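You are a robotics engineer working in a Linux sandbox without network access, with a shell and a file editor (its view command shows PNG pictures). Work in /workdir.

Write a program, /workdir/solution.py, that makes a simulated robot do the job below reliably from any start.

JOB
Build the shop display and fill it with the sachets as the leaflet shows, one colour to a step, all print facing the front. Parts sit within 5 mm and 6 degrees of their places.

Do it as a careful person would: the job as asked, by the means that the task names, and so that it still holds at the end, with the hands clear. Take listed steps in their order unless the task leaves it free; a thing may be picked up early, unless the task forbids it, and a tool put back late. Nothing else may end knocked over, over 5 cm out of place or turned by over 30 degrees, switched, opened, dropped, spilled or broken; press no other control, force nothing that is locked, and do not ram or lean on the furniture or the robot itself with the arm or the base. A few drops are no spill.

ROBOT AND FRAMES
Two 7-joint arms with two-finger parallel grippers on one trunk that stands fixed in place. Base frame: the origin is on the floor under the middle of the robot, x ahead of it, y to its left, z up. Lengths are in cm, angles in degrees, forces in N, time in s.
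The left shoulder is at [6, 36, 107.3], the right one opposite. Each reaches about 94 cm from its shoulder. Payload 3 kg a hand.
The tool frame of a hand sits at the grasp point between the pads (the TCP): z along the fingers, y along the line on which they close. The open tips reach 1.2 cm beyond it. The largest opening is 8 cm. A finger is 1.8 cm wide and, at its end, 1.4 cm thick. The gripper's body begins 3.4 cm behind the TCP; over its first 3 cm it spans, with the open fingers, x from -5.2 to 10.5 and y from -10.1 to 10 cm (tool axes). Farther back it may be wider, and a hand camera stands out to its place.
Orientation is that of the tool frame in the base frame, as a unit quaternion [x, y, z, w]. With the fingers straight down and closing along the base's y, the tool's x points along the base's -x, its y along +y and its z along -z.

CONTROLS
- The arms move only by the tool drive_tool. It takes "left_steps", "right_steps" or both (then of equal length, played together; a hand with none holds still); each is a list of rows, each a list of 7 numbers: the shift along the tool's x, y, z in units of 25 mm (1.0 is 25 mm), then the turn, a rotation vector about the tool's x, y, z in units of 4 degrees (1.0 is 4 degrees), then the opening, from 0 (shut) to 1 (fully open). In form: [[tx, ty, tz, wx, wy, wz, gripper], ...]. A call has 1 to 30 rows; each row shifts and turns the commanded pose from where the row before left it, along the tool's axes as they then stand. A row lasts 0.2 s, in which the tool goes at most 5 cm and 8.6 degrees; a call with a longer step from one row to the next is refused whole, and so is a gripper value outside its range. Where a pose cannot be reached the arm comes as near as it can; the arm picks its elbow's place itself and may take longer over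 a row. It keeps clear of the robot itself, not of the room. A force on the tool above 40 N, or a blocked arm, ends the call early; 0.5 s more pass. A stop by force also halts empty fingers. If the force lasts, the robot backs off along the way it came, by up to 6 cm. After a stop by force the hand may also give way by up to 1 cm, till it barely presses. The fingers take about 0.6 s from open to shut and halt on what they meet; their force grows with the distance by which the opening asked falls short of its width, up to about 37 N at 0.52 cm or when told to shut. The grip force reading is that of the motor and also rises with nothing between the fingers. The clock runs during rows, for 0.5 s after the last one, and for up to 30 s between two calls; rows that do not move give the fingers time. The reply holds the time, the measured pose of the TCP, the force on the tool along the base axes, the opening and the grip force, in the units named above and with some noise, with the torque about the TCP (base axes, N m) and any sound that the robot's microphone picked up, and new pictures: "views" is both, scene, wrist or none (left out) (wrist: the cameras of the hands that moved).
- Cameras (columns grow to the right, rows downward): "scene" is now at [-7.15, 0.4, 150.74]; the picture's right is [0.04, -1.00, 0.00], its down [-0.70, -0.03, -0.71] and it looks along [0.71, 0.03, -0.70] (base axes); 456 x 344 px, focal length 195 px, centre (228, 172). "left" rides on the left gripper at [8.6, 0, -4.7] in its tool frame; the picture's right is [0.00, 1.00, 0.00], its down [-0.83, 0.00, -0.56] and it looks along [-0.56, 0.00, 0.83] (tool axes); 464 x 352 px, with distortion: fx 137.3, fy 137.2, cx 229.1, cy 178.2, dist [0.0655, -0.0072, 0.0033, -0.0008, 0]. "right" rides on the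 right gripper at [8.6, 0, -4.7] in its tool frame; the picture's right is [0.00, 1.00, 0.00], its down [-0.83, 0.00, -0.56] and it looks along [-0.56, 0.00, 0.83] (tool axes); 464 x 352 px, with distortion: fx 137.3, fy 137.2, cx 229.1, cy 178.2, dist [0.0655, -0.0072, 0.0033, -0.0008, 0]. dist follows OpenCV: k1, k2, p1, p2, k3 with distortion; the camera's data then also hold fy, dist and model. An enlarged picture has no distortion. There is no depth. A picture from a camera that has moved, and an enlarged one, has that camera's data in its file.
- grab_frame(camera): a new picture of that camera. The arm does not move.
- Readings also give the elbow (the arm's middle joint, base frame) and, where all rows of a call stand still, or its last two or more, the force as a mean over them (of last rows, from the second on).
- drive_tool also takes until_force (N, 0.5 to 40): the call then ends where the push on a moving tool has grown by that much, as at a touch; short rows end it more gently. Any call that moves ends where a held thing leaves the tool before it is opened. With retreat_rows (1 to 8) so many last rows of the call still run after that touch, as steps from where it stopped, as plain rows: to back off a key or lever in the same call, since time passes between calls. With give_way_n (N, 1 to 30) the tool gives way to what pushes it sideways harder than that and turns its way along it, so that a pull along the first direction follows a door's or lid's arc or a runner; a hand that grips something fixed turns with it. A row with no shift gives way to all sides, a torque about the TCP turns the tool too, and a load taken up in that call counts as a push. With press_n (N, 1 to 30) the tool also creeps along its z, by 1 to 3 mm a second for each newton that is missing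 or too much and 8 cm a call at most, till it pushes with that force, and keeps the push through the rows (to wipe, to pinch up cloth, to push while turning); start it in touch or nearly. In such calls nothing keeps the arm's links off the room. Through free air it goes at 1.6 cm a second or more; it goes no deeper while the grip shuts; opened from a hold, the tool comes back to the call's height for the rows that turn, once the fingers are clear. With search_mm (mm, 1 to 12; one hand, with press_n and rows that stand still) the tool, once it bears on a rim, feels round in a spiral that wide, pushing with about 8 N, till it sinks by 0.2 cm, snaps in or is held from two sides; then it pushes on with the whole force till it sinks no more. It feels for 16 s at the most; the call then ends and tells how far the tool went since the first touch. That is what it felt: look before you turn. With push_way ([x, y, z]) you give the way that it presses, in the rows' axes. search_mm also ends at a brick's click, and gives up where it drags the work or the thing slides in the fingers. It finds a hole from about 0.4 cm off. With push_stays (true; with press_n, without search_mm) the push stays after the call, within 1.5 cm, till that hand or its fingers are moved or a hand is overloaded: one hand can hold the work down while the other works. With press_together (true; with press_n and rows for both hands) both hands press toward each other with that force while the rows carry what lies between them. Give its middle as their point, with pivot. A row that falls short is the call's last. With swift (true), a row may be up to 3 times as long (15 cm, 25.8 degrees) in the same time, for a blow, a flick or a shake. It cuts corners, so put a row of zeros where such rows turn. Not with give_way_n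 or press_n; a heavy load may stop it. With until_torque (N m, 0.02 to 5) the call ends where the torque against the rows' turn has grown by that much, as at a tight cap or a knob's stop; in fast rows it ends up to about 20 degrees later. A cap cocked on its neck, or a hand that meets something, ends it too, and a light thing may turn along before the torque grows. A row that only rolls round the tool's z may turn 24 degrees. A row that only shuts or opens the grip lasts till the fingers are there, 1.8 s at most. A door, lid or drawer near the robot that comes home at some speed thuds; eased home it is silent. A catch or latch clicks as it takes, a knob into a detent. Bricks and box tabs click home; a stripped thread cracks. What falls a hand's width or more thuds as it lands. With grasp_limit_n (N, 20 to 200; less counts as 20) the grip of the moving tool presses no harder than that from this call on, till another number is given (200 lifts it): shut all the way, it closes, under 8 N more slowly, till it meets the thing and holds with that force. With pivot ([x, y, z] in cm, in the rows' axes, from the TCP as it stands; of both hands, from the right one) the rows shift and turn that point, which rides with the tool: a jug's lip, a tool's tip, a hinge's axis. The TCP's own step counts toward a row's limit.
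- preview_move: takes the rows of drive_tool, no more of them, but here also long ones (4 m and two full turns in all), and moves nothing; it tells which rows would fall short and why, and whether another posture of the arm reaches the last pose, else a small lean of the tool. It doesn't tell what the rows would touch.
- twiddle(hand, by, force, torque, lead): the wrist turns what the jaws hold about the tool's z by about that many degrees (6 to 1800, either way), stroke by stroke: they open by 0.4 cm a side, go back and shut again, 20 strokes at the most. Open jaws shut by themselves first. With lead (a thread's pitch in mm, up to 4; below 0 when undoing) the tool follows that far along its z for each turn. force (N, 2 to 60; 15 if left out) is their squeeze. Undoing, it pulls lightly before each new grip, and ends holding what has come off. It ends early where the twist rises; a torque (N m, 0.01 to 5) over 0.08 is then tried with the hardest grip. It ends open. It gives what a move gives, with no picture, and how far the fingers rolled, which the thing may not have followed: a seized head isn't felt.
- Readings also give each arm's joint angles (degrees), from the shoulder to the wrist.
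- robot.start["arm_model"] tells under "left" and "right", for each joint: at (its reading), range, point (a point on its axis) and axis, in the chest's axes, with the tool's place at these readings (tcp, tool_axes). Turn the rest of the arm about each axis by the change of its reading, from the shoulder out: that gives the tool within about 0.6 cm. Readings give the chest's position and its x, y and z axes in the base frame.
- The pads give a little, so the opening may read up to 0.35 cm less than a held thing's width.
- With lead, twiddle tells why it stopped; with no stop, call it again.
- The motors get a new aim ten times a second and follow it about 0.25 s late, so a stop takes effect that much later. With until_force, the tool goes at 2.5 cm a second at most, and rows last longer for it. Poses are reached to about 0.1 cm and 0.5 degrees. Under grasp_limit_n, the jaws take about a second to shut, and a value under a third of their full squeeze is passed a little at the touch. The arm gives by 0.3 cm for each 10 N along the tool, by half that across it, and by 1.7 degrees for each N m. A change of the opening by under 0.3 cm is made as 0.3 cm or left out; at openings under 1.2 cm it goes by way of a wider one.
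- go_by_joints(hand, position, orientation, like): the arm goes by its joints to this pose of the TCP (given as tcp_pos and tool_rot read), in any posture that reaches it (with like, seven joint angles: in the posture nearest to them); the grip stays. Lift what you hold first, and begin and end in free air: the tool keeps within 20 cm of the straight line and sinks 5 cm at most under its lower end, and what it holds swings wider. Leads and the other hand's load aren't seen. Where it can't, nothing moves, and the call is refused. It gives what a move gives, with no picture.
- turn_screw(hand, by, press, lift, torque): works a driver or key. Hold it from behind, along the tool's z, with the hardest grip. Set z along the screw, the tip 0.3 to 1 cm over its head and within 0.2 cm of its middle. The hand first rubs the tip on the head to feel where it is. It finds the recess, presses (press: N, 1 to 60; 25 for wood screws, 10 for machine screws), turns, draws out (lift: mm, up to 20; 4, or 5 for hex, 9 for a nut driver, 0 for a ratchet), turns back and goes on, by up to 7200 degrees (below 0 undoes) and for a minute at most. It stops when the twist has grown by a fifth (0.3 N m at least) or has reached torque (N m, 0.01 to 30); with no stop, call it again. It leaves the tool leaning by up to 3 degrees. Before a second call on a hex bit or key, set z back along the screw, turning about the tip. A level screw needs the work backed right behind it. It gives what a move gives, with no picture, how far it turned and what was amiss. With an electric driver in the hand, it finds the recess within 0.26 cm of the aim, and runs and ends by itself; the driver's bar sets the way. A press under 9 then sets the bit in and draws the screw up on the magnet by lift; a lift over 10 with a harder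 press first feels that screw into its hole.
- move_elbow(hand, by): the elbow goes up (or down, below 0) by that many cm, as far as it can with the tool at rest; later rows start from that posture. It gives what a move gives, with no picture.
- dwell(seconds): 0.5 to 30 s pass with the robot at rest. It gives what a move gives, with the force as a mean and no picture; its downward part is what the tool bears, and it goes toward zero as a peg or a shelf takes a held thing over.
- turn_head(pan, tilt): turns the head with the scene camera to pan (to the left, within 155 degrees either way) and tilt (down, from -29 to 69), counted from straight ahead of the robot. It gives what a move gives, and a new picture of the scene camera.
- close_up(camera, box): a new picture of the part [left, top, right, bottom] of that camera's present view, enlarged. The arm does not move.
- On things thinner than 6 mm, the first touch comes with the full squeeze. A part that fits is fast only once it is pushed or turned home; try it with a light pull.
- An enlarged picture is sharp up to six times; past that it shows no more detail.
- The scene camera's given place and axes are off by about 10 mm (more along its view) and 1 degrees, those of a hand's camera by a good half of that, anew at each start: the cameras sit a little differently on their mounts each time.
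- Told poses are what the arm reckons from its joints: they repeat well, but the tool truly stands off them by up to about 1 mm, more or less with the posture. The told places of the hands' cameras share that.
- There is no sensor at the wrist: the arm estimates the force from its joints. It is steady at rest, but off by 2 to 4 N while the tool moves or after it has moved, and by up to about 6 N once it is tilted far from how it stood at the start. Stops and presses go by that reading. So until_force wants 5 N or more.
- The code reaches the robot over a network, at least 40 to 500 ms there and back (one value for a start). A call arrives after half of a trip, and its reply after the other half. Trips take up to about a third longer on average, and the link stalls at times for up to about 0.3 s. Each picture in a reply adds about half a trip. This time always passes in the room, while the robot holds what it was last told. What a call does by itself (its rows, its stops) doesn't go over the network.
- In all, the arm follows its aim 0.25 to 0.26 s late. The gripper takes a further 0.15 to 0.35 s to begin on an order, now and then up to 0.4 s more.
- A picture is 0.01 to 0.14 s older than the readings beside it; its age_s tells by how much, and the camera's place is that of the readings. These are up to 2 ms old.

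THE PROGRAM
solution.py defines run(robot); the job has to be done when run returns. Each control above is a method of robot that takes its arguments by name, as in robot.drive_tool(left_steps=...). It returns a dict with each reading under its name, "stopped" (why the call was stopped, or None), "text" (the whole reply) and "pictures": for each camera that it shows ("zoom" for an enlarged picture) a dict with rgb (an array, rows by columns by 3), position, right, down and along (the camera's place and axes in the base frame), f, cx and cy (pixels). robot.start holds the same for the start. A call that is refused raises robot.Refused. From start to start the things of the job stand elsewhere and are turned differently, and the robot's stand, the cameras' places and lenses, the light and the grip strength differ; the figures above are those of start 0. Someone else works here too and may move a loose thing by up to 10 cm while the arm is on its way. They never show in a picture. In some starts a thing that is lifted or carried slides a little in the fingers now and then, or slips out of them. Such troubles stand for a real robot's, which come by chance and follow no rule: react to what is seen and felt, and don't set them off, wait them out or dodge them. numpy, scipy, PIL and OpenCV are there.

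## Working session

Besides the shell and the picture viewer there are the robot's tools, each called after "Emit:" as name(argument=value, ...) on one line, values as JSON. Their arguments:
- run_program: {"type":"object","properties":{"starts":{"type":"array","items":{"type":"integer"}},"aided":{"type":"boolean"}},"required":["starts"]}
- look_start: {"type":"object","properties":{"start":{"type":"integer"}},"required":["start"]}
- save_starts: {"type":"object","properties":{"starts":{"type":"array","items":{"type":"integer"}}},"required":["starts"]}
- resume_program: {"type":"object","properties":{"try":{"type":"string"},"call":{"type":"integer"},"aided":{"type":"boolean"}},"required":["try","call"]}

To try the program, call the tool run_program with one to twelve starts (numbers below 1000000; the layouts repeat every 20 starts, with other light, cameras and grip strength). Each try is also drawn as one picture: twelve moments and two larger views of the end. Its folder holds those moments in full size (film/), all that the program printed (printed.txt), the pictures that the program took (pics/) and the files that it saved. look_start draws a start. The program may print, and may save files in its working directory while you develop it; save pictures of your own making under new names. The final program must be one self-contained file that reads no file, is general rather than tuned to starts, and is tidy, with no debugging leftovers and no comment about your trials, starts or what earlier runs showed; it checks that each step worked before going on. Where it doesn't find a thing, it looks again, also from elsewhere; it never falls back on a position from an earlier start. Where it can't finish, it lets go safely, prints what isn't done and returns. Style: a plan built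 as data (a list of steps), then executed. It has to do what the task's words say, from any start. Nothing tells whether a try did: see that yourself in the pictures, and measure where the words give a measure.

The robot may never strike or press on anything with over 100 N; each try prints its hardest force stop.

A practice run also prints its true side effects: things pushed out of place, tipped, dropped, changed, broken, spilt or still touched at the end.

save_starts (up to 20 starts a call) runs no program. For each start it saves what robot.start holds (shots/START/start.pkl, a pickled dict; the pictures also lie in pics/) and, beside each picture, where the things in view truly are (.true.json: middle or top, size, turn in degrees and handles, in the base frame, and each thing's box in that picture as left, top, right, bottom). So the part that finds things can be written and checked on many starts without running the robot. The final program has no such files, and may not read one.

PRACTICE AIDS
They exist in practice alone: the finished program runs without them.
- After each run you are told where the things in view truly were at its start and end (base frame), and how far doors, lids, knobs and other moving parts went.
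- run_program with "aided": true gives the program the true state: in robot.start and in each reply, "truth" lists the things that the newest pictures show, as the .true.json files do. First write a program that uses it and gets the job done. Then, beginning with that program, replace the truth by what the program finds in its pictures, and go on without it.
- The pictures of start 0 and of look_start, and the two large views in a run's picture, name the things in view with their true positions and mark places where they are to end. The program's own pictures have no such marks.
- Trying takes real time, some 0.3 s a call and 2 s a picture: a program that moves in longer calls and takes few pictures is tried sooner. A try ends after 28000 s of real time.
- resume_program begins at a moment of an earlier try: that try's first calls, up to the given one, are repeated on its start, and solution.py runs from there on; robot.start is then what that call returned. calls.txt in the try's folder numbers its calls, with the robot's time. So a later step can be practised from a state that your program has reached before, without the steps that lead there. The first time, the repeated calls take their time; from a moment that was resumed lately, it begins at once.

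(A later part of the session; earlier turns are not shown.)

```bash
cd /workdir; sed -n 291,520p src/g_builder.py; cat src/h_plan.py src/z_debug.py src/old/x2.py
```

```text
        return None

    def hand_over(self, giver, place):
        """Passes the held part to the other hand: in a grip that inserts it, or else in one that leaves room for that."""
        part, taker = giver.held, self.other(giver)
        self.park(taker)
        pinches = [pinch for pinch in pinches_of(part) if pinch.depth > 1]
        useful = {arm: [p for p in pinches if self.can_insert(arm, part, p.tool, p.width, place)] for arm in self.arms}
        passing = (pinch for pinch in pinches
                   if any(hands_apart(pinch.tool, pinch.width, p.tool, p.width) for p in useful[giver][:5]))
        possible = (pinch for pinch in itertools.chain(useful[taker], passing)
                    if hands_apart(inverse(giver.in_hand), giver.width, pinch.tool, pinch.width))
        for pinch in itertools.islice(possible, 12):
            giving = self.meeting(giver, pinch.tool)
            if giving is not None:
                break
        else:
            raise Trouble(f"the {part} cannot be passed to the other hand")
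        dlog("handover", part, pinch in useful[taker], ps(pinch.tool), ps(giving), lean_of(giving), lean_of(giving @ giver.in_hand @ pinch.tool))  #D
        self.travel(giver, giving)
        taker.opening = min(pinch.width + 2, OPEN)
        self.travel(taker, shift(y=10 * taker.side) @ part.pose @ pinch.tool @ shift(z=-7))
        taker.glide(part.pose @ pinch.tool @ shift(z=-7), step=1.5)
        giver.in_hand = self.fit_load(giver, [self.cameras.shoot(arm.name, outline(part)) for arm in self.arms], 0)[1]
        dsnap("handover")  #D
        target = part.pose @ pinch.tool
        taker.glide(target @ shift(z=-5), step=1.0)
        taker.move(target, target, step=0.5, until_force=10)
        if gap(taker.pose, target)[0] < 0.5:
            taker.set_opening(0.0)
        if max(pinch.width - 0.4, 0.1) < taker.width < pinch.width + 0.25:
            taker.held, taker.in_hand, giver.held = part, inverse(pinch.tool), None
        leaving = giver if taker.held else taker
        leaving.set_opening(min(leaving.width + 2, OPEN))
        leaving.move(leaving.aim @ shift(z=-6), shift(y=10 * leaving.side) @ leaving.aim @ shift(z=-8), step=1.0)
        self.park(leaving)
        if giver.held:
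            raise Trouble(f"the {taker.name} hand did not get hold of the {part}")
        return taker

    # ------------------------------------------------------------------------ setting in

    def look_at_display(self, arm, part):
        """Fits the display and a part, held over it or just let go, to pictures from both hands."""
        watcher = self.other(arm)
        shots = [self.cameras.shoot(watcher.name, outline(part, self.base), 2.5),
                 self.cameras.shoot(arm.name, np.r_[outline(part), [part.pose[:3, 3] - (0, 0, 3)]], 3.0)]
        if not self.follow(shots[:1], self.base):
            self.locate(watcher, self.base)
            raise Trouble("the display was not where it had been")
        self.fit_display(arm, part, shots)
        dsnap("display", part=self.scene.index(part))  #D
        return shots

    def fit_display(self, arm, part, shots):
        """The part is fitted from where it is expected and from the best of a wider search; the better one counts."""
        group, results = [thing for thing in self.group(self.base) if thing is not part], []
        spread, frame = (IN_HAND, arm.pose) if arm.held else (np.array(SEATED[part.kind]), part.pose)
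        expected = part.pose
        plays = [Play(group, 0.3 * FLAT)] + [Play([each], SEATED[each.kind]) for each in group[1:]]
        plays += [ShotPlay([shot], [size] * 3 + [0.1] * 3) for shot, size in zip(shots, (0.15, 0.03))]
        fit(shots, group, plays, self.scene, (0.3, 0.1))
        for reach in (0, 2):
            part.pose = expected
            if reach:
                seek(shots, Play([part], reach * spread, frame), self.scene, 2.5)
            fit(shots, [part], [Play([part], spread, frame)], self.scene, (0.2, 0.1) if reach else (0.4, 0.2, 0.1))
            results.append((evidence(shots, part, self.scene) - 2 * reach, part.pose))
        part.pose = max(results, key=lambda result: result[0])[1]
        fit(shots, group + [part], plays + [Play([part], spread, frame)], self.scene)
        dlog("inhand" if arm.held else "let go", ps(inverse(expected) @ part.pose), [round(r[0]) for r in results], [round(support([s], part, self.scene), 2) for s in shots], dtruth(part), dtruth(self.base))  #D
        if arm.held:
            arm.in_hand = inverse(arm.pose) @ part.pose

    def insert(self, arm, place):
        """Feels the held part into its slot, down to the floor of that."""
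        part = arm.held
        above = shift(z=MOUTHS[part.kind][0] + 1.3)
        self.watch(self.other(arm), self.goal(place) @ inverse(arm.in_hand))
        self.travel(arm, self.goal(place) @ above @ inverse(arm.in_hand))
        for wiggle in (0, 0.12, 0.2, 0.3, 0.4):
            if support(self.look_at_display(arm, part), part, self.scene) < 0.42:
                raise Trouble(f"the {part} does not hang in the hand as it should")
            goal, to_tool = self.goal(place), inverse(arm.in_hand)
            way = [goal @ pose @ to_tool for pose in way_into_slot(part.kind, wiggle)]
            arm.move(way[0], way[0], step=0.3, angle=2)
            foot = arm.in_hand[:3, 3]
            error = shift(*np.clip(carry(way[0], foot) - carry(arm.pose, foot), -0.2, 0.2) * 0.7)
            free = arm.move(*(error @ pose for pose in way[1:]), step=0.15, angle=1.2, until_force=9 + 8 * wiggle)
            dlog("entry", part, wiggle, free, part.pose[2, 3] - goal[2, 3], error[:3, 3], arm.force)  #D
            if free or part.pose[2, 3] - goal[2, 3] < MOUTHS[part.kind][-1] - 0.5:
                arm.move(error @ goal @ shift(z=-0.2) @ to_tool, step=0.25, until_force=12)
                dlog("seat", ps(inverse(goal) @ part.pose), arm.force)  #D
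                if part.pose[2, 3] - goal[2, 3] < 0.22 + wiggle / 2:
                    return
            arm.move(shift(z=(goal @ above)[2, 3] - part.pose[2, 3]) @ arm.aim, step=0.5)
            arm.glide(goal @ above @ to_tool)
        raise Trouble(f"the {part} does not go into its slot")

    def let_go(self, arm, place):
        """Opens the hand, takes it up and checks that the part stands in its place."""
        part, arm.held, width = arm.held, None, arm.width
        if part.kind == "sachet":  # it takes its rail to the middle, and settles between the barely opened fingers
            astray = (inverse(self.base.pose) @ self.goal(place))[1, 3] - place[2] * POCKET_Y
            arm.move(shift(*(0.05 - astray) * self.base.pose[:3, 1]) @ arm.aim, step=0.15)
            arm.set_opening(THICKNESS["sachet"] + 0.2)
        arm.set_opening(min(width + 1.1, OPEN))
        part.pose = self.goal(place)
        arm.move(shift(z=3) @ arm.aim, step=1.0)
        arm.opening = max(arm.opening, 3.0)
        arm.move(*[arm.drawn_in(shift(z=4) @ arm.aim, 71)] * 2)
        shots = self.look_at_display(arm, part)
        dlog("placed", place, support(shots, part, self.scene), evidence(shots, part, self.scene), ps(inverse(self.goal(place)) @ part.pose), dtruth(part))  #D
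        if not self.shows_seated(shots, part):
            part.pose = self.goal(place)
            shots = self.front_views(arm)
            self.fit_display(arm, part, shots)
            dsnap("front", part=self.scene.index(part))  #D
            if not self.shows_seated(shots, part):
                raise Lost(part, "does not show in its place")

    def shows_seated(self, shots, part):
        """Whether the pictures show a part as fitted, and not rather with one end up on the rim of its slot."""
        seated, rim = part.pose, MOUTHS[part.kind][-1]
        ratings = [evidence(shots, part, self.scene)]
        for cocked in (by_corner(part.kind, 0.15, 0, rim), by_corner(part.kind, -0.15, -rim, -rim)):
            part.pose = seated @ cocked
            fit(shots, [part], [Play([part], (0.2, 0.2, 0.1, 0.5, 0.5, 0.5))], self.scene, (0.3, 0.1))
            ratings.append(evidence(shots, part, self.scene) - 3)
        part.pose = seated
        dlog("seated?", np.array(ratings))  #D
        return np.argmax(ratings) == 0 and support(shots, part, self.scene) > 0.5

    def tip_sachets(self, place, way):
        """Tips both sachets of a step to a slight lean with the open fingertips, backward (way 1) or forward (-1)."""
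        arm, middle = self.right, self.goal(place)
        corner_to_tool = turn(y=-25 if way > 0 else 0) @ DOWN @ shift(0.9 * way, 0, -TIP)
        start, end = (middle @ shift(way * x, 0, 9.9) @ corner_to_tool for x in (-1.6, 0.35 + 0.05 * way))
        arm.opening = OPEN
        self.travel(arm, shift(z=3) @ start)
        if arm.move(start, step=0.5, until_force=7):
            arm.move(end, end, step=0.2)
        arm.glide(shift(z=0.5) @ start, shift(z=3) @ start, step=0.7)

    def straighten(self, step, ways, span):
        """Tips a step's sachets in the given ways, which centres their feet, till their tops are within a span."""
        arm, sachets = self.right, [self.built["sachet", step, side] for side in (-1, 1)]
        middle = ("sachet", step, 0)
        for attempt in range(3):
            for way in ways if attempt else ():
                self.tip_sachets(middle, way)
            arm.opening = 1.8
            self.watch(self.left, self.goal(middle) @ shift(z=10) @ DOWN)
            self.hover(arm, self.goal(middle) @ shift(z=16) @ DOWN)
            self.fit_display(arm, sachets[1], self.look_at_display(arm, sachets[0]))
            tops = [carry(inverse(self.goal(middle)) @ sachet.pose, (0, 0, 10))[0] for sachet in sachets]
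            dlog("tops", np.array(tops), [dtruth(s) for s in sachets])  #D
            if span[0] < min(tops) and max(tops) < span[1]:
                return
        if np.abs(tops).max() > 1.2:
            raise Trouble(f"the sachets of step {step + 1} lean too far")

    def next_part(self, kind, colour):
        """Of the parts of this sort, the one that lies on top and nearest to the display."""
        stock = [p for p in self.parts if p.kind == kind and p.colour == colour and p not in self.built.values()]

        def order(part):
            lifted = Thing(kind, shift(z=1.5) @ part.pose, colour)
            covered = any(clearance(lifted, other) < -0.2 for other in stock if other is not part)
            return part in self.seats, covered, abs(part.centre[1] - self.base.centre[1])

        return min(stock, key=order)

    def install(self, place, colour=None):
        """Brings a part to a place of the display, from wherever it is by now."""
        arm, sure = next((arm for arm in self.arms if arm.held), None), False
        part = arm.held if arm else self.next_part(place[0], colour)
        if arm or not self.sits_at(part, self.goal(place)):
            if not arm:
                arm, sure = self.pick(part, place)
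            if not sure:
                self.inspect(arm)
            for _ in range(3):
                if not (sure and part in self.holders or self.can_insert(arm, part, inverse(arm.in_hand), arm.width, place)):
                    arm = self.hand_over(arm, place)
            self.insert(arm, place)
            self.let_go(arm, place)
        self.built[place] = part
        self.seats[part] = self.base, inverse(self.base.pose) @ self.goal(place)

    def clear_hands(self):
        """Parks the empty hands, the higher one first."""
        for arm in sorted(self.arms, key=lambda arm: -arm.pose[2, 3]):
            if not arm.held:
                self.park(arm)

    def put_down(self):
        """Sets whatever a hand still holds on the bare table in front."""
        for arm in (arm for arm in self.arms if arm.held):
            self.hover(arm, shift(45, 22 * arm.side, TABLE + 3) @ turn(z=-90 * arm.side) @ DOWN)
            arm.move(shift(z=-room(arm.held, []) - 0.3) @ arm.aim, step=0.4, until_force=8)
            arm.held = None
            arm.set_opening(OPEN)
            arm.move(shift(z=8) @ arm.aim)
        self.clear_hands()

    def carry_out(self, action, arguments):
        """Does one step of the plan, trying anew after each mishap. Returns whether it got done."""
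        for attempt in range(TRIES):
            try:
                if attempt or any(arm.wound_up() for arm in self.arms):
                    self.clear_hands()
                for part in list(self.lost):
                    self.search(part)
                action(self, *arguments)
                return True
            except (Trouble, self.robot.Refused, ValueError, cv2.error) as trouble:
                print(f"Setback: {trouble}.")
                dlog("TROUBLE", trouble)  #D
                if isinstance(trouble, Lost):
                    self.lost[trouble.part], trouble.part.pose = trouble.part.pose, None
                dsnap("trouble")  #D
        return False


# ---------------------------------------------------------------------------- the plan

HANDS = {1: "left", -1: "right"}
PLAN = [
    ("find the base, the rack and the tray", Builder.survey, ()),
    ("calibrate the left camera", Builder.calibrate, ("left",)),
    ("calibrate the head camera", Builder.calibrate_head, ()),
    ("find the rails and the tags", Builder.read_tray, ()),
    ("calibrate the right camera", Builder.calibrate, ("right",)),
    ("tell the sachets' colours", Builder.read_rack, ()),
    ("draw the base within reach", Builder.draw_base_near, ()),
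    *[(f"set in the {HANDS[side]} side", Builder.install, (("side", side),)) for side in HANDS],
    *[(f"set in rail {step + 1}", Builder.install, (("rail", step),)) for step in range(len(STEPS))],
    *[each for step, colour in enumerate(STEP_COLOURS) for each in (
        (f"set in the left {colour} sachet", Builder.install, (("sachet", step, 1), colour)),
        (f"set in the right {colour} sachet", Builder.install, (("sachet", step, -1), colour)),
        (f"rest the {colour} sachets forward", Builder.straighten, (step, (1, -1), (-0.62, -0.3))))],
    ("draw the header within reach", Builder.draw_rack_near, ()),
    ("set in the header", Builder.install, (("header",),)),
    ("slide the rack back", Builder.slide_rack_back, ()),
    ("set in the price tag", Builder.install, (("tag", 1), "black")),
    ("set in the steeping tag", Builder.install, (("tag", -1), "white")),
    *[(f"straighten the {colour} sachets", Builder.straighten, (step, (1,), (-0.5, 1.2)))
      for step, colour in enumerate(STEP_COLOURS)],
    ("take the hands clear", Builder.clear_hands, ()),
]


def run(robot):
    builder = Builder(robot)
    for number, (_, action, arguments) in enumerate(PLAN):
        if dskip(number): continue  #D
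        if not builder.carry_out(action, arguments):
            builder.lost.clear()
            builder.carry_out(Builder.put_down, ())
            print("Not done:", PLAN[number][0]); return  #D
            print("Not done:", "; ".join(name for name, _, _ in PLAN[number:]))
            return
    print("The display is built and filled.")


import sys as _sys, pickle as _pk, time as _tm, traceback as _tb
np.set_printoptions(precision=2, suppress=True, linewidth=250, legacy='1.25')
_D = dict(log=None, t=0, shots=[], new=[], snaps=[], truth={}, job=None, n=0)
def ps(T): return np.r_[T[:3, 3], turn_of(T)]
def dlog(*a):
    if _D['log'] is None: _D['log'] = open('log.txt', 'w')
    print(f"[{_D['t']:.0f} c{_D['n']} s{len(_D['snaps'])}]", *[round(x, 2) if isinstance(x, float) else x for x in a], file=_D['log'], flush=True)
def dmove(arm, aim, reply, options):
    extra = {k: v for k, v in reply.items() if not k.startswith(('left_', 'right_', 'chest', 'head', 'stopped')) and 'joints allow' not in k and k not in ('t', 'text', 'pictures', 'truth', 'stopped')}
    dlog('  mv', arm.name[0], aim[:3, 3], 'err', arm.pose[:3, 3] - aim[:3, 3], round(gap(aim, arm.pose)[1], 1), 'F', arm.force, 'w', arm.width, 'q', arm.joints.astype(int), *(['STOP', reply['stopped'].split(';')[0][11:150].replace('the force on the tool changed by as much as was asked', 'touch')] if reply['stopped'] else []), *(['EXTRA', extra] if extra else []))
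def djob(job): _D['job'] = job
def dshot(shot, reply):
    shot.number = len(_D['shots']); _D['new'].append(shot)
    _D['shots'].append(dict(camera=shot.camera, pic={k: v for k, v in reply['pictures']['zoom'].items() if k != 'rgb'}, robot=[(p.pose, p.boxes) for p in shot.robot_parts],
                            jpg=cv2.imencode('.jpg', shot.rgb, [cv2.IMWRITE_JPEG_QUALITY, 96, cv2.IMWRITE_JPEG_SAMPLING_FACTOR, cv2.IMWRITE_JPEG_SAMPLING_FACTOR_444])[1]))
    if 'truth' in reply:
        if _D.get('tt') != _D['t']: _D['truth'] = {}
        _D['tt'] = _D['t']
        _D['truth'].update({tuple(t['centre']): t for t in reply['truth']})
def dtruth(part):
    l = [t for t in _D['truth'].values() if part.kind in t['name']]
    if not l or part.pose is None: return ''
    t = min(l, key=lambda t: np.linalg.norm(part.centre - t['centre']))
    return f"<{part.kind} est-true {part.centre - t['centre']} yaw {t['yaw']} tilt {t['tilt']}>"
def dsnap(tag, **more):
    j = _D['job']; ix = {t: i for i, t in enumerate(j.scene)}
    _D['snaps'].append(dict(more, step=_D.get('step'), lost={ix[p]: T for p, T in j.lost.items()}, extra=dict(rack_home=j.rack_home), keep=[(k.pose, k.boxes) for k in j.keep_out], aims={a.name: a.aim for a in j.arms}, lens=dict(j.cameras.lenses['scene'], rgb=None), tag=tag, t=_D['t'], call=_D['n'], shots=[(s.number, s.slack) for s in _D['new']], mounts=dict(j.cameras.mounts), truth=list(_D['truth'].values()),
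        things=[(t.kind, t.colour, None if t.pose is None else t.pose.copy()) for t in j.scene], seats={ix[p]: (ix[c], T) for p, (c, T) in j.seats.items()}, built={k: ix[p] for k, p in j.built.items()},
        arms={a.name: (a.pose, a.width, ix.get(a.held), a.in_hand, a.opening) for a in (j.left, j.right)}))
    _D['new'] = []
def dskip(number):
    if _D.get('resume') and number == 0:
        j = _D['job']; s = _D['resume']; sc = j.scene
        for t, (kind, colour, pose) in zip(sc, s['things']): t.dress(colour); t.pose = pose
        j.seats = {sc[p]: (sc[c], T) for p, (c, T) in s['seats'].items()}; j.built = {k: sc[p] for k, p in s['built'].items()}
        j.lost = {sc[p]: T for p, T in s['lost'].items()}
        j.keep_out = [Thing('obstacle', p, boxes=[(b, 'white') for b in bs]) for p, bs in s['keep']]
        j.cameras.mounts.update(s['mounts']); j.cameras.lenses['scene'] = dict(s['lens'], rgb=j.cameras.lenses['scene']['rgb'])
        for k, v in s.get('extra', {}).items(): setattr(j, k, v)
        for a in j.arms:
            _, _, h, a.in_hand, a.opening = s['arms'][a.name]; a.held = None if h is None else sc[h]; a.aim = s['aims'][a.name]
            a.read(j.robot.drive_tool(**{a.name + '_steps': a.rows([a.aim])}))
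    if _D.get('resume') and number < _D['resume']['step']: return True
    if number > _D.get('last', 99): return True
    _D['step'] = number; dlog('STEP', number, PLAN[number][0]); dsnap('step')
class _Robot:
    def __init__(s, r): s._r = r; s.start = _D.get('start') or r.start; s.Refused = r.Refused
    def __getattr__(s, n):
        def f(**k):
            _D['n'] += 1
            r = getattr(s._r, n)(**k)
            _D['t'] = r.get('t', _D['t']); return r
        return f
_run = run
def run(robot):
    t0 = _tm.time()
    try: _run(_Robot(robot))
    except BaseException:
        dlog('CRASH', ' < '.join(f'{f.name}:{f.lineno}' for f in _tb.extract_tb(_sys.exc_info()[2])[::-1]), repr(_sys.exc_info()[1])); print(_tb.format_exc()[-90:])
    finally:
        dlog('END real', _tm.time() - t0, 'cpu', _tm.process_time())
        try:
            j = _D['job']; j.cameras.shoot('scene', np.r_[outline(j.base), carry(j.base.pose, [(9, 0, 28)])], 2); j.overview(); dsnap('end')
        except BaseException: pass
        _pk.dump(dict(shots=_D['shots'], snaps=_D['snaps'], start=_D.get('start') or robot.start), open('dbg.pkl', 'wb'))

# practice harness: lets go of some parts in mid-carry, and goes on after a failed step
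_X = dict(todo=set(), rng=None, place=None)
_glide = Arm.glide
def _x_glide(self, *poses, step=3.0):
    if self.held and _X['place'] in _X['todo']:
        _X['todo'].remove(_X['place'])
        path = self.path(list(poses), step); k = int(_X['rng'].integers(1, min(len(path), 26) + 1))
        rows = self.rows(path[:k] + [path[k - 1]] * 2)
        for r in rows[-4:]: r[-1] = min(1, (self.width + 0.8) / 8)
        self.read(self.robot.drive_tool(**{self.name + '_steps': rows})); self.aim = self.pose
        part, self.held = self.held, None
        dlog('DROP', part, k, len(path), part.centre)
        self.set_opening(min(8, self.width + 0.3))
        raise Lost(part, "was let go")
    return _glide(self, *poses, step=step)
Arm.glide = _x_glide
TRIES = 5
import builtins
def print(*a, **k):
    if k or not str(a[0]).startswith('Setback'): builtins.print(*a, **k)
def run(robot):
    b = Builder(robot); rng = _X['rng'] = np.random.default_rng(int(robot.start['pictures']['scene']['rgb'].sum()))
    todo = [(0.6, ('side', int(rng.choice([1, -1])))), (1, ('rail', int(rng.integers(5)))), (1, ('header',)), (1, ('tag', int(rng.choice([1, -1])))), (0.5, ('sachet', int(rng.integers(5)), int(rng.choice([1, -1]))))]
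    _X['todo'] = {p for w, p in todo if rng.random() < w}
    for number, (name, action, arguments) in enumerate(PLAN):
        if dskip(number) or action is Builder.straighten: continue
        _X['place'] = arguments[0] if action is Builder.install else None
        if not b.carry_out(action, arguments):
            dlog('FAILED', name); builtins.print('FAILED', name)
            if not _X['place'] or _X['place'][0] in ('side', 'rail'): return
            gone = [a.held for a in b.arms if a.held] + list(b.lost) + [p for p in b.parts if p not in b.seats and p.kind == _X['place'][0]]
            b.lost.clear(); b.carry_out(Builder.put_down, ())
            b.parts = [p for p in b.parts if p not in gone]
```

```bash
cd /workdir; cat src/b_where.py src/dev.py; cat ed.py lg.sh cp.sh build.py
```

```text
def edge_cloud(shots, centre, radius=24.0):
    """Points in space where several pictures agree on an edge."""
    images = [cv2.GaussianBlur(shot.image, (0, 0), 0.8) for shot in shots]
    lines = [cv2.Canny(np.clip(image * (70, 30, 30) + (-150, 110, 110), 0, 255).astype(np.uint8), 16, 36, L2gradient=True)
             for image in images]
    nearness = [np.exp(-0.5 * cv2.distanceTransform(255 - line, cv2.DIST_L2, 3) ** 2) for line in lines]
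    heights, cloud = np.arange(TABLE - 0.3, TABLE + 24, 0.12), []
    for shot, image, line in zip(shots, images, lines):
        pixels = np.argwhere(line)[::2, ::-1].astype(float)
        eye, rays = shot.pose[:3, 3], shot.rays(pixels)
        free = cast(eye, rays, shot.robot_parts)[1] < 0
        pixels, rays = pixels[free], rays[free]
        points = (eye + rays[:, None] * ((heights - eye[2]) / rays[:, 2:])[..., None]).astype(np.float32)
        bright = shot.read(pixels[:, None], cv2.dilate(image, np.ones((5, 5))))
        votes = []
        for other, other_image, near in zip(shots, images, nearness):
            if other is not shot:
                there = other.project(points)[0]
                unlike = ((other.read(there, cv2.dilate(other_image, np.ones((5, 5)))) - bright) ** 2).sum(2)
                votes.append(other.read(there, near) * other.shows(there) / (1 + unlike / 0.25))
        rating = np.sort(votes, axis=0)[-4:].mean(0)
        best = rating.argmax(1)
        second = np.where(np.abs(heights - heights[best, None]) > 0.8, rating, 0).max(1)
        sure = (rating.max(1) > 0.55) & (rating.max(1) > second + 0.08)
        cloud.append(points[np.arange(len(best)), best][sure])
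    cloud = np.concatenate(cloud)
    cloud = cloud[np.linalg.norm((cloud - centre)[:, :2], axis=1) < radius]
    cloud = cloud[KDTree(cloud).query(cloud, [5])[0][:, 0] < 0.35]
    return cloud[np.unique(np.round(cloud / 0.3), axis=0, return_index=True)[1]]


def unexplained(cloud, scene):
    """The points that lie neither on a known part nor on an edge of a known carrier."""
    for thing in scene:
        if thing.pose is not None and len(cloud):
            beyond = np.abs(carry(inverse(thing.pose), cloud)[:, None] - thing.boxes.mean(1)) - np.ptp(thing.boxes, axis=1) / 2
            on_it = (beyond < 0.4).all(2)
            if thing.kind in CARRIERS:
                on_it &= (beyond > -0.4).sum(2) > 1
            cloud = cloud[~on_it.any(1)]
    return cloud


def poses_in_cloud(cloud, thing, count=14):
    """Likely poses of a thing among points: one of its long edges along a line of them, a face toward more."""
    if len(cloud) < 10:
        return []
    cell, random, tree = 0.15, np.random.default_rng(0), KDTree(cloud)
    grid = np.stack(np.meshgrid(*(np.arange(a - 1, b + 1, cell) for a, b in zip(thing.low, thing.high)), indexing="ij"), -1)
    credit = np.zeros(grid.shape[:3], np.float32)
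    for limits in thing.boxes:
        beyond = np.sort(np.abs(grid - limits.mean(0)) - np.ptp(limits, axis=0) / 2)
        credit = np.maximum(credit, np.exp(-(np.maximum(beyond, 0) ** 2).sum(3) / 0.1)
                            * (0.3 + 0.7 * np.exp(-np.minimum(beyond[..., 1], 0) ** 2 / 0.1)))
    placings = []
    for rotation in Rotation.create_group("O").as_rotvec(degrees=True):
        corners = carry(turn(*rotation), thing.corners)
        low, high = corners.min(0), corners.max(0)
        if high[0] - low[0] > 4 and high[1] - low[1] > 2:
            placings += [shift(-x, -low[1], -high[2]) @ turn(*rotation) for x in np.arange(low[0], high[0], 0.45)]
    to_cells = (np.diag([1 / cell] * 3 + [1]) @ shift(*1 + cell / 2 - thing.low) @ inverse(placings))[:, :3].astype(np.float32)
    rated = []
    for first, second in cloud[random.integers(len(cloud), size=(2500, 2))]:
        near = cloud[tree.query_ball_point(first, 1.3)]
        if len(near) < 6 or np.linalg.norm(second - first) > 2 * thing.radius:
            continue
        for reach in (1.3, 3.0, 8.0):
            origin = near.mean(0)
            along = np.linalg.eigh(np.cov(near.T))[1][:, 2]
            on_line = (np.linalg.norm(np.cross(cloud - origin, along), axis=1) < 0.3) & (np.abs((cloud - origin) @ along) < 2.5 * reach)
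            near = cloud[on_line] if on_line.sum() > 5 else near
        up = np.cross(along, second - origin)
        if np.linalg.norm(up) < 1 or len(near) < 8:
            continue
        frame = shift(*origin)
        frame[:3, :3] = np.c_[along, np.cross(unit(up), along), unit(up)] * ((1, 1, 1) if up[2] > 0 else (-1, 1, -1))
        local = carry(inverse(frame), cloud)
        local = local[(local[:, 1] > -0.6) & (np.abs(local[:, 2] + 1.2) < 1.8) & (np.abs(local[:, :2]) < 2 * thing.radius).all(1)]
        cells = (to_cells[:, :, :3] @ local.T.astype(np.float32) + to_cells[:, :, 3:]).astype(int)
        rating = credit.ravel()[np.ravel_multi_index(tuple(cells.transpose(1, 0, 2)), credit.shape, mode="clip")].sum(1)
        rated.append((rating.max(), frame @ placings[rating.argmax()]))
    poses = []
    for _, pose in sorted(rated, key=lambda each: -each[0]):
        corners = carry(pose, list(itertools.product(*zip(thing.low, thing.high))))
        if carry(pose, thing.corners)[:, 2].min() > TABLE - 1.2 and all(other.query(corners)[0].max() > 1.2 for _, other in poses):
            poses.append((pose, KDTree(corners)))
        if len(poses) == count:
            break
    return [pose for pose, _ in poses]
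import pickle,time,sys
import glob
for _f in sorted(glob.glob('/workdir/src/[a-y]_*.py')): exec(compile(open(_f).read(),_f,'exec'))
np.set_printoptions(precision=2,suppress=True,linewidth=160)
def draw(shot,things,scene,k=2):
    im=cv2.resize(shot.rgb[...,::-1].copy(),None,fx=k,fy=k,interpolation=cv2.INTER_CUBIC)
    for e in scanned_edges([shot],[t for t in things if t.pose is not None],scene,.3):
        w=.8+.07*e.scale; o,s=e.nearest(np.zeros(len(e)),w)
        for p,a,oo,ss,ww in zip(e.pixels,e.along,o,s,w):
            c=(0,255,0) if abs(oo)<1.3*ww and ss>.3 else (255,0,255)
            q=(p+.5)*k-.5
            cv2.line(im,tuple(((q-a*2.5)*16).astype(int)),tuple(((q+a*2.5)*16).astype(int)),c,1,cv2.LINE_AA,4)
    return im
def sheet(ims,cols,name='/workdir/pics/m.png'):
    h=max(i.shape[0] for i in ims);w=max(i.shape[1] for i in ims)
    M=np.zeros((h*((len(ims)+cols-1)//cols),w*cols,3),'u1')
    for n,i in enumerate(ims): M[n//cols*h:n//cols*h+i.shape[0],n%cols*w:n%cols*w+i.shape[1]]=i
    cv2.imwrite(name,M)
def ps(T): return np.r_[T[:3,3],turn_of(T)]
def faces(shots,thing,scene,extra=()):
    """least-squares offset of each box face"""
    rows={};A=[];b=[];W=[]
    for th in (thing,*extra):
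      for e in scanned_edges(shots,[th],scene,.6):
        o,s=e.nearest(np.zeros(len(e)),.2*e.scale); J=e.slope(th.pose)[:,:3]; L=carry(inverse(th.pose),e.points)
        for i in range(len(e)):
            if s[i]<.4: continue
            A.append({rows.setdefault((k,round(L[i,k],2)),len(rows)):J[i,k]/e.scale[i] for k in range(3) if k!=e.axes[i]}); b.append(o[i]/e.scale[i]); W.append(e.weight[i])
    M=np.zeros((len(A),len(rows)))
    for i,a in enumerate(A):
        for j,v in a.items(): M[i,j]=v
    b=np.array(b);x=np.zeros(len(rows))
    for c in (.3,.2,.1,.07,.05,.05):
        w=np.array(W)/(1+((b-M@x)/c)**2); x=np.linalg.solve(M.T@(w[:,None]*M)+.5*np.eye(len(x)),M.T@(w*b))
    n=(w[:,None]*M**2).sum(0)
    print(thing,' '.join(f"{'xyz'[k]}{v:g}:{x[j]:+.2f}" for (k,v),j in sorted(rows.items()) if n[j]>1.5))
def fingers(tool,w):
    return [Thing('obstacle',tool,boxes=[box(1.3,(s*(w/2-.3),s*(w/2+1.7)),(-1.5,1.5),'robot') for s in (1,-1)]+[box(1.4,(s*(w/2),s*(w/2+3)),(-4,-1),'robot') for s in (1,-1)]+[box(3.2,10.2,(-12,-3.3),'robot')])]
def load(run):
    run=run if '/' in run else glob.glob(f'/workdir/runs/{run}')[0]
    return pickle.load(open(run+'/dbg.pkl','rb'))
def snap(D,k):
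    s=D['snaps'][k]; mounts=dict(s['mounts']); shots=[]
    scene=[Thing(kind,pose,col) for kind,col,pose in s['things']]
    for n,slack in s['shots']:
        d=D['shots'][n]; sh=Shot(dict(d['pic'],rgb=cv2.imdecode(d['jpg'],1)),d['camera'],mounts,[Thing('obstacle',p,boxes=[(b,'robot') for b in bs]) for p,bs in d['robot']]); sh.slack=slack; shots.append(sh)
    return shots,scene
def dlog(*a): print(*[round(x,2) if isinstance(x,float) else x for x in a])
def djob(j): pass
def dsnap(*a,**k): pass
def dtruth(p): return ''
class Mock:
    Refused=KeyError
    def __init__(s,start): s.start=start
    def preview_move(s,**k): return {}
def restore(D,k):
    """a Builder on a mock robot, in the state of snap k"""
    s=D['snaps'][k]; j=Builder(Mock(D.get('start') or pickle.load(open('/workdir/shots/0/start.pkl','rb')))); sc=j.scene
    for t,(kind,colour,pose) in zip(sc,s['things']): t.dress(colour); t.pose=pose
    j.seats={sc[p]:(sc[c],T) for p,(c,T) in s['seats'].items()}; j.built={k:sc[p] for k,p in s['built'].items()}
    j.lost={sc[p]:T for p,T in s.get('lost',{}).items()}; j.cameras.mounts.update(s['mounts'])
    j.keep_out=[Thing('obstacle',p,boxes=[(b,'white') for b in bs]) for p,bs in s.get('keep',[])]
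    for a in j.arms:
        a.pose,a.width,h,a.in_hand,a.opening=s['arms'][a.name]; a.held=None if h is None else sc[h]; a.aim=a.pose
    return j
def rectify(shot,pose,o,u,v,w,h,ppc):
    """picture of the plane through o spanned by u (right), v (down) in the frame pose; ticks each cm"""
    U,V=np.meshgrid((np.arange(int(w*ppc))+.5)/ppc,(np.arange(int(h*ppc))+.5)/ppc)
    P=np.array(o,float)+U[...,None]*np.array(u,float)+V[...,None]*np.array(v,float)
    im=shot.read(shot.project(carry(pose,P))[0],shot.rgb)[...,::-1].copy()
    for k in range(int(w)+1): im[:6,min(int(k*ppc),im.shape[1]-1)]=(0,255,0)
    for k in range(int(h)+1): im[min(int(k*ppc),im.shape[0]-1),:6]=(0,255,0)
    return im
def sub(f,*pairs):
    f='/workdir/src/'+f; s=open(f).read()
    for a,b in zip(pairs[::2],pairs[1::2]):
        assert s.count(a)==1,(f,s.count(a),a[:70]); s=s.replace(a,b)
    open(f,'w').write(s)
def redef(f,name,new):
    """replace the def (function or method) called name"""
    import re
    f='/workdir/src/'+f; s=open(f).read(); ms=list(re.finditer(r'^( *)def '+name+r'\(',s,re.M)); assert len(ms)==1,(name,len(ms)); m=ms[0]
    e=re.compile(r'\n+(?= {0,%d}\S)|\n*\Z'%len(m[1])).search(s,m.end())
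    new=new.strip('\n')
    open(f,'w').write(s[:m.start()]+new+s[e.start():] if new else s[:m.start()]+s[e.end():])
#!/bin/bash
# lg.sh RUN PATTERN before after [width] [nth] : lines round the nth match, compacted
n=$(grep -E '^\[' runs/$1/log.txt | grep -nE "$2" | sed -n "${6:-1}p" | cut -d: -f1)
grep -E '^\[' runs/$1/log.txt | sed -n "$((n-$3>0?n-$3:1)),$((n+$4))p" | ./cp.sh ${5:-200}
#!/bin/bash
sed -E 's/ +/ /g; s/\[ /[/g; s/ \]/]/g; s/array//g; s/(^|[^0-9])0\./\1./g; s/ est-true//g; s/\(?(left|right) hand\)?: //; s/ q \[[-0-9 ]*\]//; s/^\[[0-9]+ /[/' | cut -c1-${1:-200}
"""build.py dev|final [extra.py] [resume=RUN:SNAP] [last=STEP]: joins src/[a-y]_*.py into solution.py (#D lines and z_debug only in dev)"""
import sys,glob,pickle,base64,zlib
mode=sys.argv[1]; opt=dict(a.split('=') for a in sys.argv[2:] if '=' in a)
s=''.join(open(f).read() for f in sorted(glob.glob('/workdir/src/[a-y]_*.py')))
for f in sys.argv[2:]:
    if '=' not in f: s+='\n'+open(f).read()
if mode=='dev': s+=open('/workdir/src/z_debug.py').read()
else: s=''.join(l for l in s.splitlines(True) if not l.rstrip().endswith('#D'))
if 'resume' in opt:
    r,k=opt['resume'].split(':'); D=pickle.load(open(f'/workdir/runs/{r}/dbg.pkl','rb')); sn=D['snaps'][int(k)]; st=dict(D['start'])
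    st['pictures']={c:dict(p,rgb=p['rgb']*0) for c,p in st['pictures'].items()}
    s+=f"import base64 as _b, zlib as _z\n_D['resume'], _D['start'] = _pk.loads(_z.decompress(_b.b64decode({base64.b64encode(zlib.compress(pickle.dumps((sn,st))))!r})))\n_D['n'] = {sn['call']}\n"
    print('resume',r,'call',sn['call'],sn['tag'],'step',sn['step'])
if 'last' in opt: s+=f"_D['last'] = {opt['last']}\n"
compile(s,'solution.py','exec'); open('/workdir/solution.py','w').write(s); print(len(s.splitlines()),'lines')
```

```bash
cd /workdir; cat src/b_vision.py
```

```text
# ---------------------------------------------------------------------------- seeing

# Log brightness and two log colour ratios; differences of these hardly depend on the light.
FEATURES = np.array([[0.33, 0.34, 0.33], [2.0, -2.0, 0.0], [0.0, 2.0, -2.0]], np.float32).T


def features(rgb):
    return np.log(np.asarray(rgb, np.float32) + 12) @ FEATURES


class Shot:
    """An undistorted picture, its camera's pose and the robot's own boxes at that moment."""

    def __init__(self, picture, camera, mounts, robot_parts):
        self.camera, self.mounts, self.robot_parts = camera, mounts, robot_parts
        self.rgb = np.asarray(picture["rgb"])
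        self.image = cv2.GaussianBlur(features(self.rgb), (0, 0), 0.7)
        self.focal = picture["f"]
        self.middle = np.array([picture["cx"], picture["cy"]]) - 0.5
        axes = np.array([picture["right"], picture["down"], picture["along"]]).T
        self.told = shift(*picture["position"])
        self.told[:3, :3] = Rotation.from_matrix(axes).as_matrix()
        self.slack = np.eye(4)
        self.subject = None  # set where only one thing is to be fitted to this picture

    @property
    def pose(self):
        return self.slack @ self.told @ self.mounts[self.camera]

    def project(self, points):
        local = carry(inverse(self.pose), points)
        depth = np.maximum(local[..., 2:], 1e-3)
        return local[..., :2] / depth * self.focal + self.middle, depth[..., 0]

    def rays(self, pixels):
        local = np.c_[(pixels - self.middle) / self.focal, np.ones(len(pixels))]
        return unit(local @ self.pose[:3, :3].T)

    def shows(self, pixels, rim=4):
        return ((pixels > rim) & (pixels < np.array(self.rgb.shape[1::-1]) - 1 - rim)).all(-1)

    def read(self, pixels, image=None):
        image = self.image if image is None else image
        pixels = np.clip(pixels, -1e4, 1e4).astype(np.float32)
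        return cv2.remap(image, pixels, None, cv2.INTER_LINEAR, borderMode=cv2.BORDER_REPLICATE)


def cast(eye, rays, things):
    """For each ray: how far it goes, which thing it meets (-1: none) and the colour there."""
    reach = np.where(rays[:, 2] < -0.02, (TABLE - 0.15 - eye[2]) / np.minimum(rays[:, 2], -0.02), 1e3)
    met = np.full(len(rays), -1)
    colour = np.tile(np.array(COLOURS["table"], float), (len(rays), 1))
    for number, thing in enumerate(things):
        to_centre = thing.centre - eye
        near = np.flatnonzero(to_centre @ to_centre - (rays @ to_centre) ** 2 < thing.radius ** 2)
        if not len(near):
            continue
        local = rays[near] @ thing.pose[:3, :3] + 1e-12
        planes = (thing.boxes - carry(inverse(thing.pose), eye))[None] / local[:, None, None]
        entries = np.minimum(planes[:, :, 0], planes[:, :, 1])
        enter, leave = entries.max(2), np.maximum(planes[:, :, 0], planes[:, :, 1]).min(2)
        enter[(enter > leave) | (enter < 0)] = np.inf
        rows, first = np.arange(len(near)), enter.argmin(1)
        face = entries[rows, first].argmax(1)
        upward = -np.sign(local[rows, face]) * thing.pose[2, face]
        shaded = thing.colours[first] * (0.64 + 0.36 * upward)[:, None]
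        closer = enter[rows, first] < reach[near]
        hit = near[closer]
        reach[hit], met[hit], colour[hit] = enter[rows, first][closer], number, shaded[closer]
    return reach, met, colour


class Edges:
    """The edge samples of a thing that a shot should show, with the colour step expected at each."""

    def __init__(self, shot, thing, scene):
        self.shot, self.thing = shot, thing
        eye = shot.pose[:3, 3]
        points = carry(thing.pose, thing.points)
        pixels, depth = shot.project(points)
        along = shot.project(points + 0.01 * thing.pose[:3, thing.axes].T)[0] - pixels
        scale = shot.focal / depth
        keep = np.flatnonzero(shot.shows(pixels) & (np.linalg.norm(along, axis=1) > 0.002 * scale))
        points, pixels, along, scale = points[keep], pixels[keep], unit(along[keep]), scale[keep]
        across = along @ [[0, 1], [-1, 0]]
        things = [thing] + [t for t in scene if t is not thing and t.pose is not None] + shot.robot_parts
        probes = np.concatenate([pixels + side * across for side in (-1.5, 1.5, -0.04, 0.04)])
        reach, met, colour = (v.reshape(4, len(keep), *v.shape[1:])
                              for v in cast(eye, shot.rays(probes), things))
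        tint = features(colour)
        step = tint[1] - tint[0]
        size = np.linalg.norm(step, axis=1)
        distance = np.linalg.norm(points - eye, axis=1)
        own = ((met[2:] == 0) & (np.abs(reach[2:] - distance) < 0.12)).any(0)
        clear = ((met == 0) | (reach > distance - 0.6)).all(0)
        if thing.kind == "rail":  # from close by, the dark of a pocket is narrower than its mouth
            clear &= (distance > 14) | (colour[:2].sum(2) > sum(COLOURS["slot"])).all(0)
        keep_too = own & clear & (size > 0.2) & (np.linalg.norm(tint[3] - tint[2], axis=1) > 0.6 * size)
        self.points, self.pixels, self.along, self.across, self.scale, self.step, self.size = (
            v[keep_too] for v in (points, pixels, along, across, scale, step, size))
        self.axes = thing.axes[keep][keep_too]
        in_shadow = ((met[2:] != 0) & (reach[2:] < distance + 0.4)).any(0)[keep_too]
        self.weight = np.clip(self.size / 0.9, 0.3, 1.0) * np.where(in_shadow, 0.3, 1.0)

    def __len__(self):
        return len(self.points)

    def likeness(self, steps):
        """How well colour steps (samples by places by features) match the expected ones."""
        along = np.einsum("npk,nk->np", steps, unit(self.step).astype(np.float32))
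        agree = along / (np.sqrt(np.einsum("npk,npk->np", steps, steps)) + 1e-6)
        return np.maximum(along, 0) * agree ** 2 / np.clip(self.size, 0.5, 1.6)[:, None]

    def scan(self, reach):
        """Rates the picture across each sample, up to reach cm either way."""
        self.half = int(np.clip(reach * np.percentile(self.scale, 80), 5, 90))
        offsets = np.arange(-self.half - 1, self.half + 2)
        line = self.pixels[:, None] + offsets[None, :, None] * self.across[:, None]
        spread = np.clip(0.08 * self.scale, 0.7, 2.5)[:, None, None] * self.along[:, None]
        values = sum(self.shot.read(line + k * spread) for k in (-1, 0, 1)) / 3
        self.profile = self.likeness(values[:, 2:] - values[:, :-2]) * self.shot.shows(line[:, 1:-1], 1)
        before, here, after = self.profile[:, :-2], self.profile[:, 1:-1], self.profile[:, 2:]
        peak = (here >= before) & (here > after) & (here > 0.08)
        self.strength = np.where(peak, np.tanh(here / 0.35), 0)
        self.offsets = offsets[2:-2] + peak * 0.5 * (after - before) / (2 * here - before - after + 1e-6)

    def nearest(self, expected, width):
        """The offset and strength of the best peak near the expected offset of each sample."""
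        rating = self.strength ** 2 * np.exp(-0.5 * ((self.offsets - expected[:, None]) / width[:, None]) ** 2)
        rows, best = np.arange(len(self)), rating.argmax(1)
        return self.offsets[rows, best], self.strength[rows, best]

    def slope(self, frame):
        """Pixels across each edge for a shift (cm) and turn (degrees) of the thing in a frame."""
        pose = self.shot.pose
        lean = ((self.pixels - self.shot.middle) * self.across).sum(1) / self.shot.focal
        push = self.scale[:, None] * np.c_[self.across, -lean] @ pose[:3, :3].T
        twist = np.radians(np.cross(self.points - frame[:3, 3], push))
        return np.c_[push @ frame[:3, :3], twist @ frame[:3, :3]]


class Play:
    """How far some things may be off together: three shifts and three turns in a frame."""

    def __init__(self, things, spread, frame=None):
        self.things, self.spread = things, np.array(spread, float)
        self.frame = things[0].pose if frame is None else frame

    def slope(self, edges):
        return edges.slope(self.frame) if edges.thing in self.things else None

    def apply(self, move):
        for thing in self.things:
            thing.pose = self.frame @ move @ inverse(self.frame) @ thing.pose


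class MountPlay:
    """How far a camera may sit off its told place on its mount."""

    def __init__(self, mounts, camera, spread):
        self.mounts, self.camera, self.spread = mounts, camera, np.array(spread, float)

    def slope(self, edges):
        return -edges.slope(edges.shot.pose) if edges.shot.camera == self.camera else None

    def apply(self, move):
        self.mounts[self.camera] = self.mounts[self.camera] @ move


class ShotPlay:
    """How far the pose told with some pictures, all from one place, may be off."""

    def __init__(self, shots, spread):
        self.shots, self.spread = shots, np.array(spread, float)

    def slope(self, edges):
        return -edges.slope(edges.shot.pose) if edges.shot in self.shots else None

    def apply(self, move):
        for shot in self.shots:
            shot.slack = shot.pose @ move @ inverse(shot.pose) @ shot.slack


def scanned_edges(shots, things, scene, reach):
    found = [Edges(shot, thing, scene) for shot in shots for thing in things if shot.subject in (None, thing)]
    found = [edges for edges in found if len(edges)]
    for edges in found:
        edges.scan(reach)
    return found


def nudge(play, amount):
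    amount = amount * play.spread
    play.apply(shift(*amount[:3]) @ turn(*amount[3:]))


def seek(shots, play, scene, reach):
    """Moves things to the best of many poses within their play, so that a fit can take over."""
    found = scanned_edges(shots, play.things, scene, reach)
    random = np.random.default_rng(0)
    slopes = [(play.slope(edges) * play.spread).astype(np.float32) for edges in found]
    best = np.zeros((1, 6))
    for count, width, blur in ((2500, 1.0, 0.09), (1200, 0.25, 0.05), (800, 0.08, 0.025)):
        tries = np.r_[best, best[random.integers(len(best), size=count)] + width * random.normal(size=(count, 6))]
        rating = -0.3 * (tries ** 2 * (play.spread > 0)).sum(1)
        for edges, slope in zip(found, slopes):
            pixels = max(1.0, blur * edges.half)
            smooth = maximum_filter1d(np.tanh(edges.profile / 0.35), 2 * int(pixels / 2) + 1, axis=1)
            smooth = np.pad(gaussian_filter1d(smooth, pixels, axis=1), ((0, 0), (1, 1)))
            index = np.clip(slope @ tries.T.astype(np.float32) + edges.half + 1.5, 0, 2 * edges.half + 2)
            rating += edges.weight @ np.take_along_axis(smooth, index.astype(int), 1)
        best = tries[np.argsort(-rating)[:25]]
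    nudge(play, best[0])


def fit(shots, things, plays, scene, widths=(0.2, 0.08)):
    """Least squares on the edges of things, within the given plays, looking ever more narrowly."""
    total = np.zeros(6 * len(plays))
    for width in widths:
        found = scanned_edges(shots, things, scene, 3 * width)
        slopes = [np.zeros((len(edges), len(total))) for edges in found]
        for (edges, slope), (k, play) in itertools.product(zip(found, slopes), enumerate(plays)):
            part = play.slope(edges)
            if part is not None:
                slope[:, 6 * k:6 * k + 6] = part * play.spread
        change = np.zeros(len(total))
        for narrow in (1.0, 1.0, 0.8, 0.6, 0.5, 0.5):
            normal, right = np.eye(len(total)), -total.copy()
            for edges, slope in zip(found, slopes):
                expected, window = slope @ change, np.maximum(narrow * width * edges.scale, 1.0)
                offset, strength = edges.nearest(expected, 1.5 * window)
                noise = 0.7 + 0.05 * edges.scale
                weight = edges.weight * strength / (1 + ((offset - expected) / window) ** 2) ** 2 / noise ** 2
                normal += slope.T @ (weight[:, None] * slope)
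                right += slope.T @ (weight * offset)
            change = np.linalg.solve(normal, right)
        total += change
        for k, play in enumerate(plays):
            nudge(play, change[6 * k:6 * k + 6])


def tally(shots, thing, scene):
    """How much of a thing's edges the pictures show and how much they should, for each direction."""
    seen, expected = np.zeros(3), np.zeros(3)
    for edges in scanned_edges(shots, [thing], scene, 0.3):
        window = 0.8 + 0.07 * edges.scale
        offset, strength = edges.nearest(np.zeros(len(edges)), window)
        there = (np.abs(offset) < 1.3 * window) * np.minimum(strength / 0.45, 1)
        seen += np.bincount(edges.axes, edges.weight * there, 3)
        expected += np.bincount(edges.axes, edges.weight, 3)
    return seen, expected


def support(shots, thing, scene):
    """The share of a thing's expected edges that the pictures show, with each direction counting."""
    seen, expected = tally(shots, thing, scene)
    if expected.sum() < 5:
        return 0.0
    say = np.minimum(expected, 12)
    return float(say @ (seen / (expected + 1e-9)) / say.sum())


def evidence(shots, thing, scene):
    """The edges that the pictures show of a thing, less those that they fail to show."""
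    seen, expected = tally(shots, thing, scene)
    return float(seen.sum() - 0.8 * (expected - seen).sum())


def sweep(shot, thing, scene, lies, area, pitch, count=1):
    """The best poses of a thing over an area ((x0, x1), (y0, y1)), for each way it may lie."""
    grid = np.stack(np.meshgrid(*(np.arange(a, b + pitch, pitch) for a, b in area), [0.0]), -1).reshape(-1, 3)
    middle, before = grid.mean(0), thing.pose
    camera = inverse(shot.pose)
    moves = ((grid - middle) @ camera[:3, :3].T).astype(np.float32)
    scale = shot.focal / shot.project(middle + (0, 0, TABLE))[1]
    image = cv2.GaussianBlur(shot.image, (0, 0), max(0.3 * pitch * scale, 0.5))
    ratings = np.zeros((len(lies), len(grid)))
    for rating, lie in zip(ratings, lies):
        thing.pose = shift(*middle) @ lie
        edges = Edges(shot, thing, scene)
        if len(edges) < 8:
            continue
        side = (0.7 * pitch * edges.scale[:, None] * edges.across)[:, None].astype(np.float32)
        for first in range(0, len(grid), 4000):
            local = carry(camera, edges.points).astype(np.float32)[:, None] + moves[first:first + 4000]
            pixels = local[..., :2] * (shot.focal / np.maximum(local[..., 2:], 1)) + shot.middle.astype(np.float32)
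            match = edges.likeness(shot.read(pixels + side, image) - shot.read(pixels - side, image))
            rating[first:first + 4000] = edges.weight @ np.tanh(match / 0.5) / edges.weight.sum()
    thing.pose = before
    poses = []
    for _ in range(count):
        lie, place = np.unravel_index(ratings.argmax(), ratings.shape)
        poses.append(shift(*grid[place]) @ lies[lie])
        ratings[:, np.linalg.norm(grid - grid[place], axis=1) < 2.5] = -1
    return poses
```

View /workdir/pics/m.png

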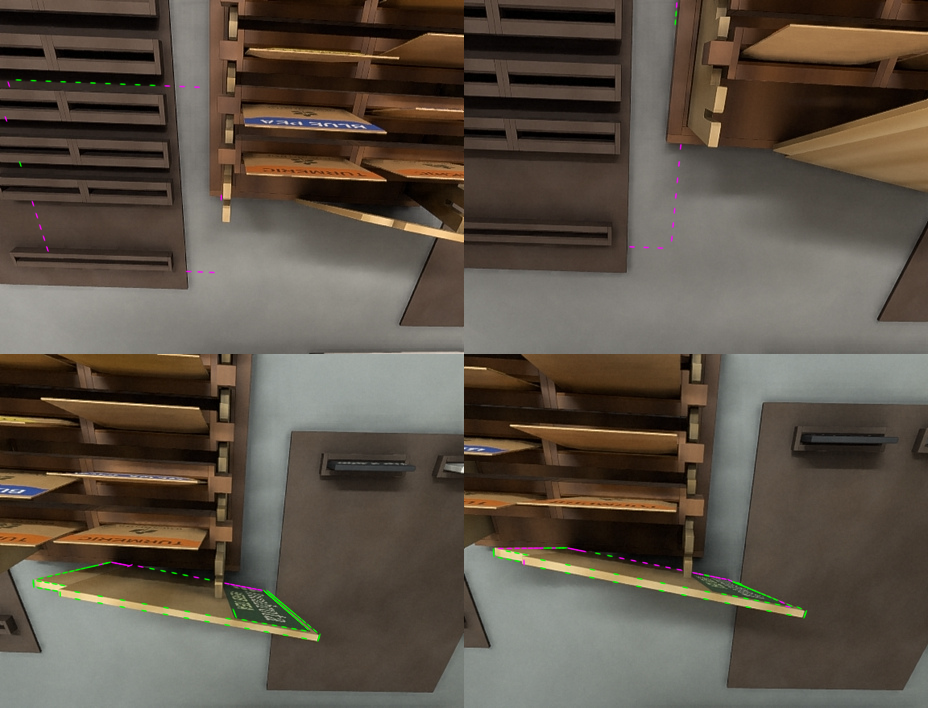

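```bash
cd /workdir; for r in runs/024_start*; do echo $r; grep -E 'TROUBLE|FAILED|DROP' $r/log.txt | grep -E 'tag' | ./cp.sh 110; done
```

```text
runs/024_start0
runs/024_start10
runs/024_start11
runs/024_start16
[c782 s119] DROP black tag 11 18 [49.7 13.38 77.95]
[c783 s119] TROUBLE the black tag was let go
[c830 s124] TROUBLE the black tag slipped out of the fingers
[c855 s126] TROUBLE no hand gets hold of the black tag as it lies
[c857 s127] TROUBLE no hand gets hold of the black tag as it lies
[c857 s128] TROUBLE no hand gets hold of the black tag as it lies
[c857 s129] FAILED set in the price tag
[c866 s131] TROUBLE the white tag slipped out of the fingers
runs/024_start2
runs/024_start5
[c584 s107] DROP white tag 6 25 [42.5 42.31 77.95]
[c585 s107] TROUBLE the white tag was let go
[c623 s110] TROUBLE the white tag slipped out of the fingers
[c646 s112] TROUBLE no hand gets hold of the white tag as it lies
[c648 s113] TROUBLE no hand gets hold of the white tag as it lies
[c648 s114] TROUBLE no hand gets hold of the white tag as it lies
[c648 s115] FAILED set in the steeping tag
runs/024_start6
[c751 s127] DROP white tag 4 31 [56.62 48.63 77.8]
[c752 s127] TROUBLE the white tag was let go
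[c778 s129] TROUBLE no hand gets hold of the white tag as it lies
[c780 s130] TROUBLE no hand gets hold of the white tag as it lies
[c780 s131] TROUBLE no hand gets hold of the white tag as it lies
[c780 s132] TROUBLE no hand gets hold of the white tag as it lies
[c780 s133] FAILED set in the steeping tag
runs/024_start7
[c1113 s182] DROP white tag 25 26 [55.52 -11.93 78.05]
[c1114 s182] TROUBLE the white tag was let go
[c1141 s184] TROUBLE no hand gets hold of the white tag as it lies
[c1143 s185] TROUBLE no hand gets hold of the white tag as it lies
[c1143 s186] TROUBLE no hand gets hold of the white tag as it lies
[c1143 s187] TROUBLE no hand gets hold of the white tag as it lies
[c1143 s188] FAILED set in the steeping tag
```

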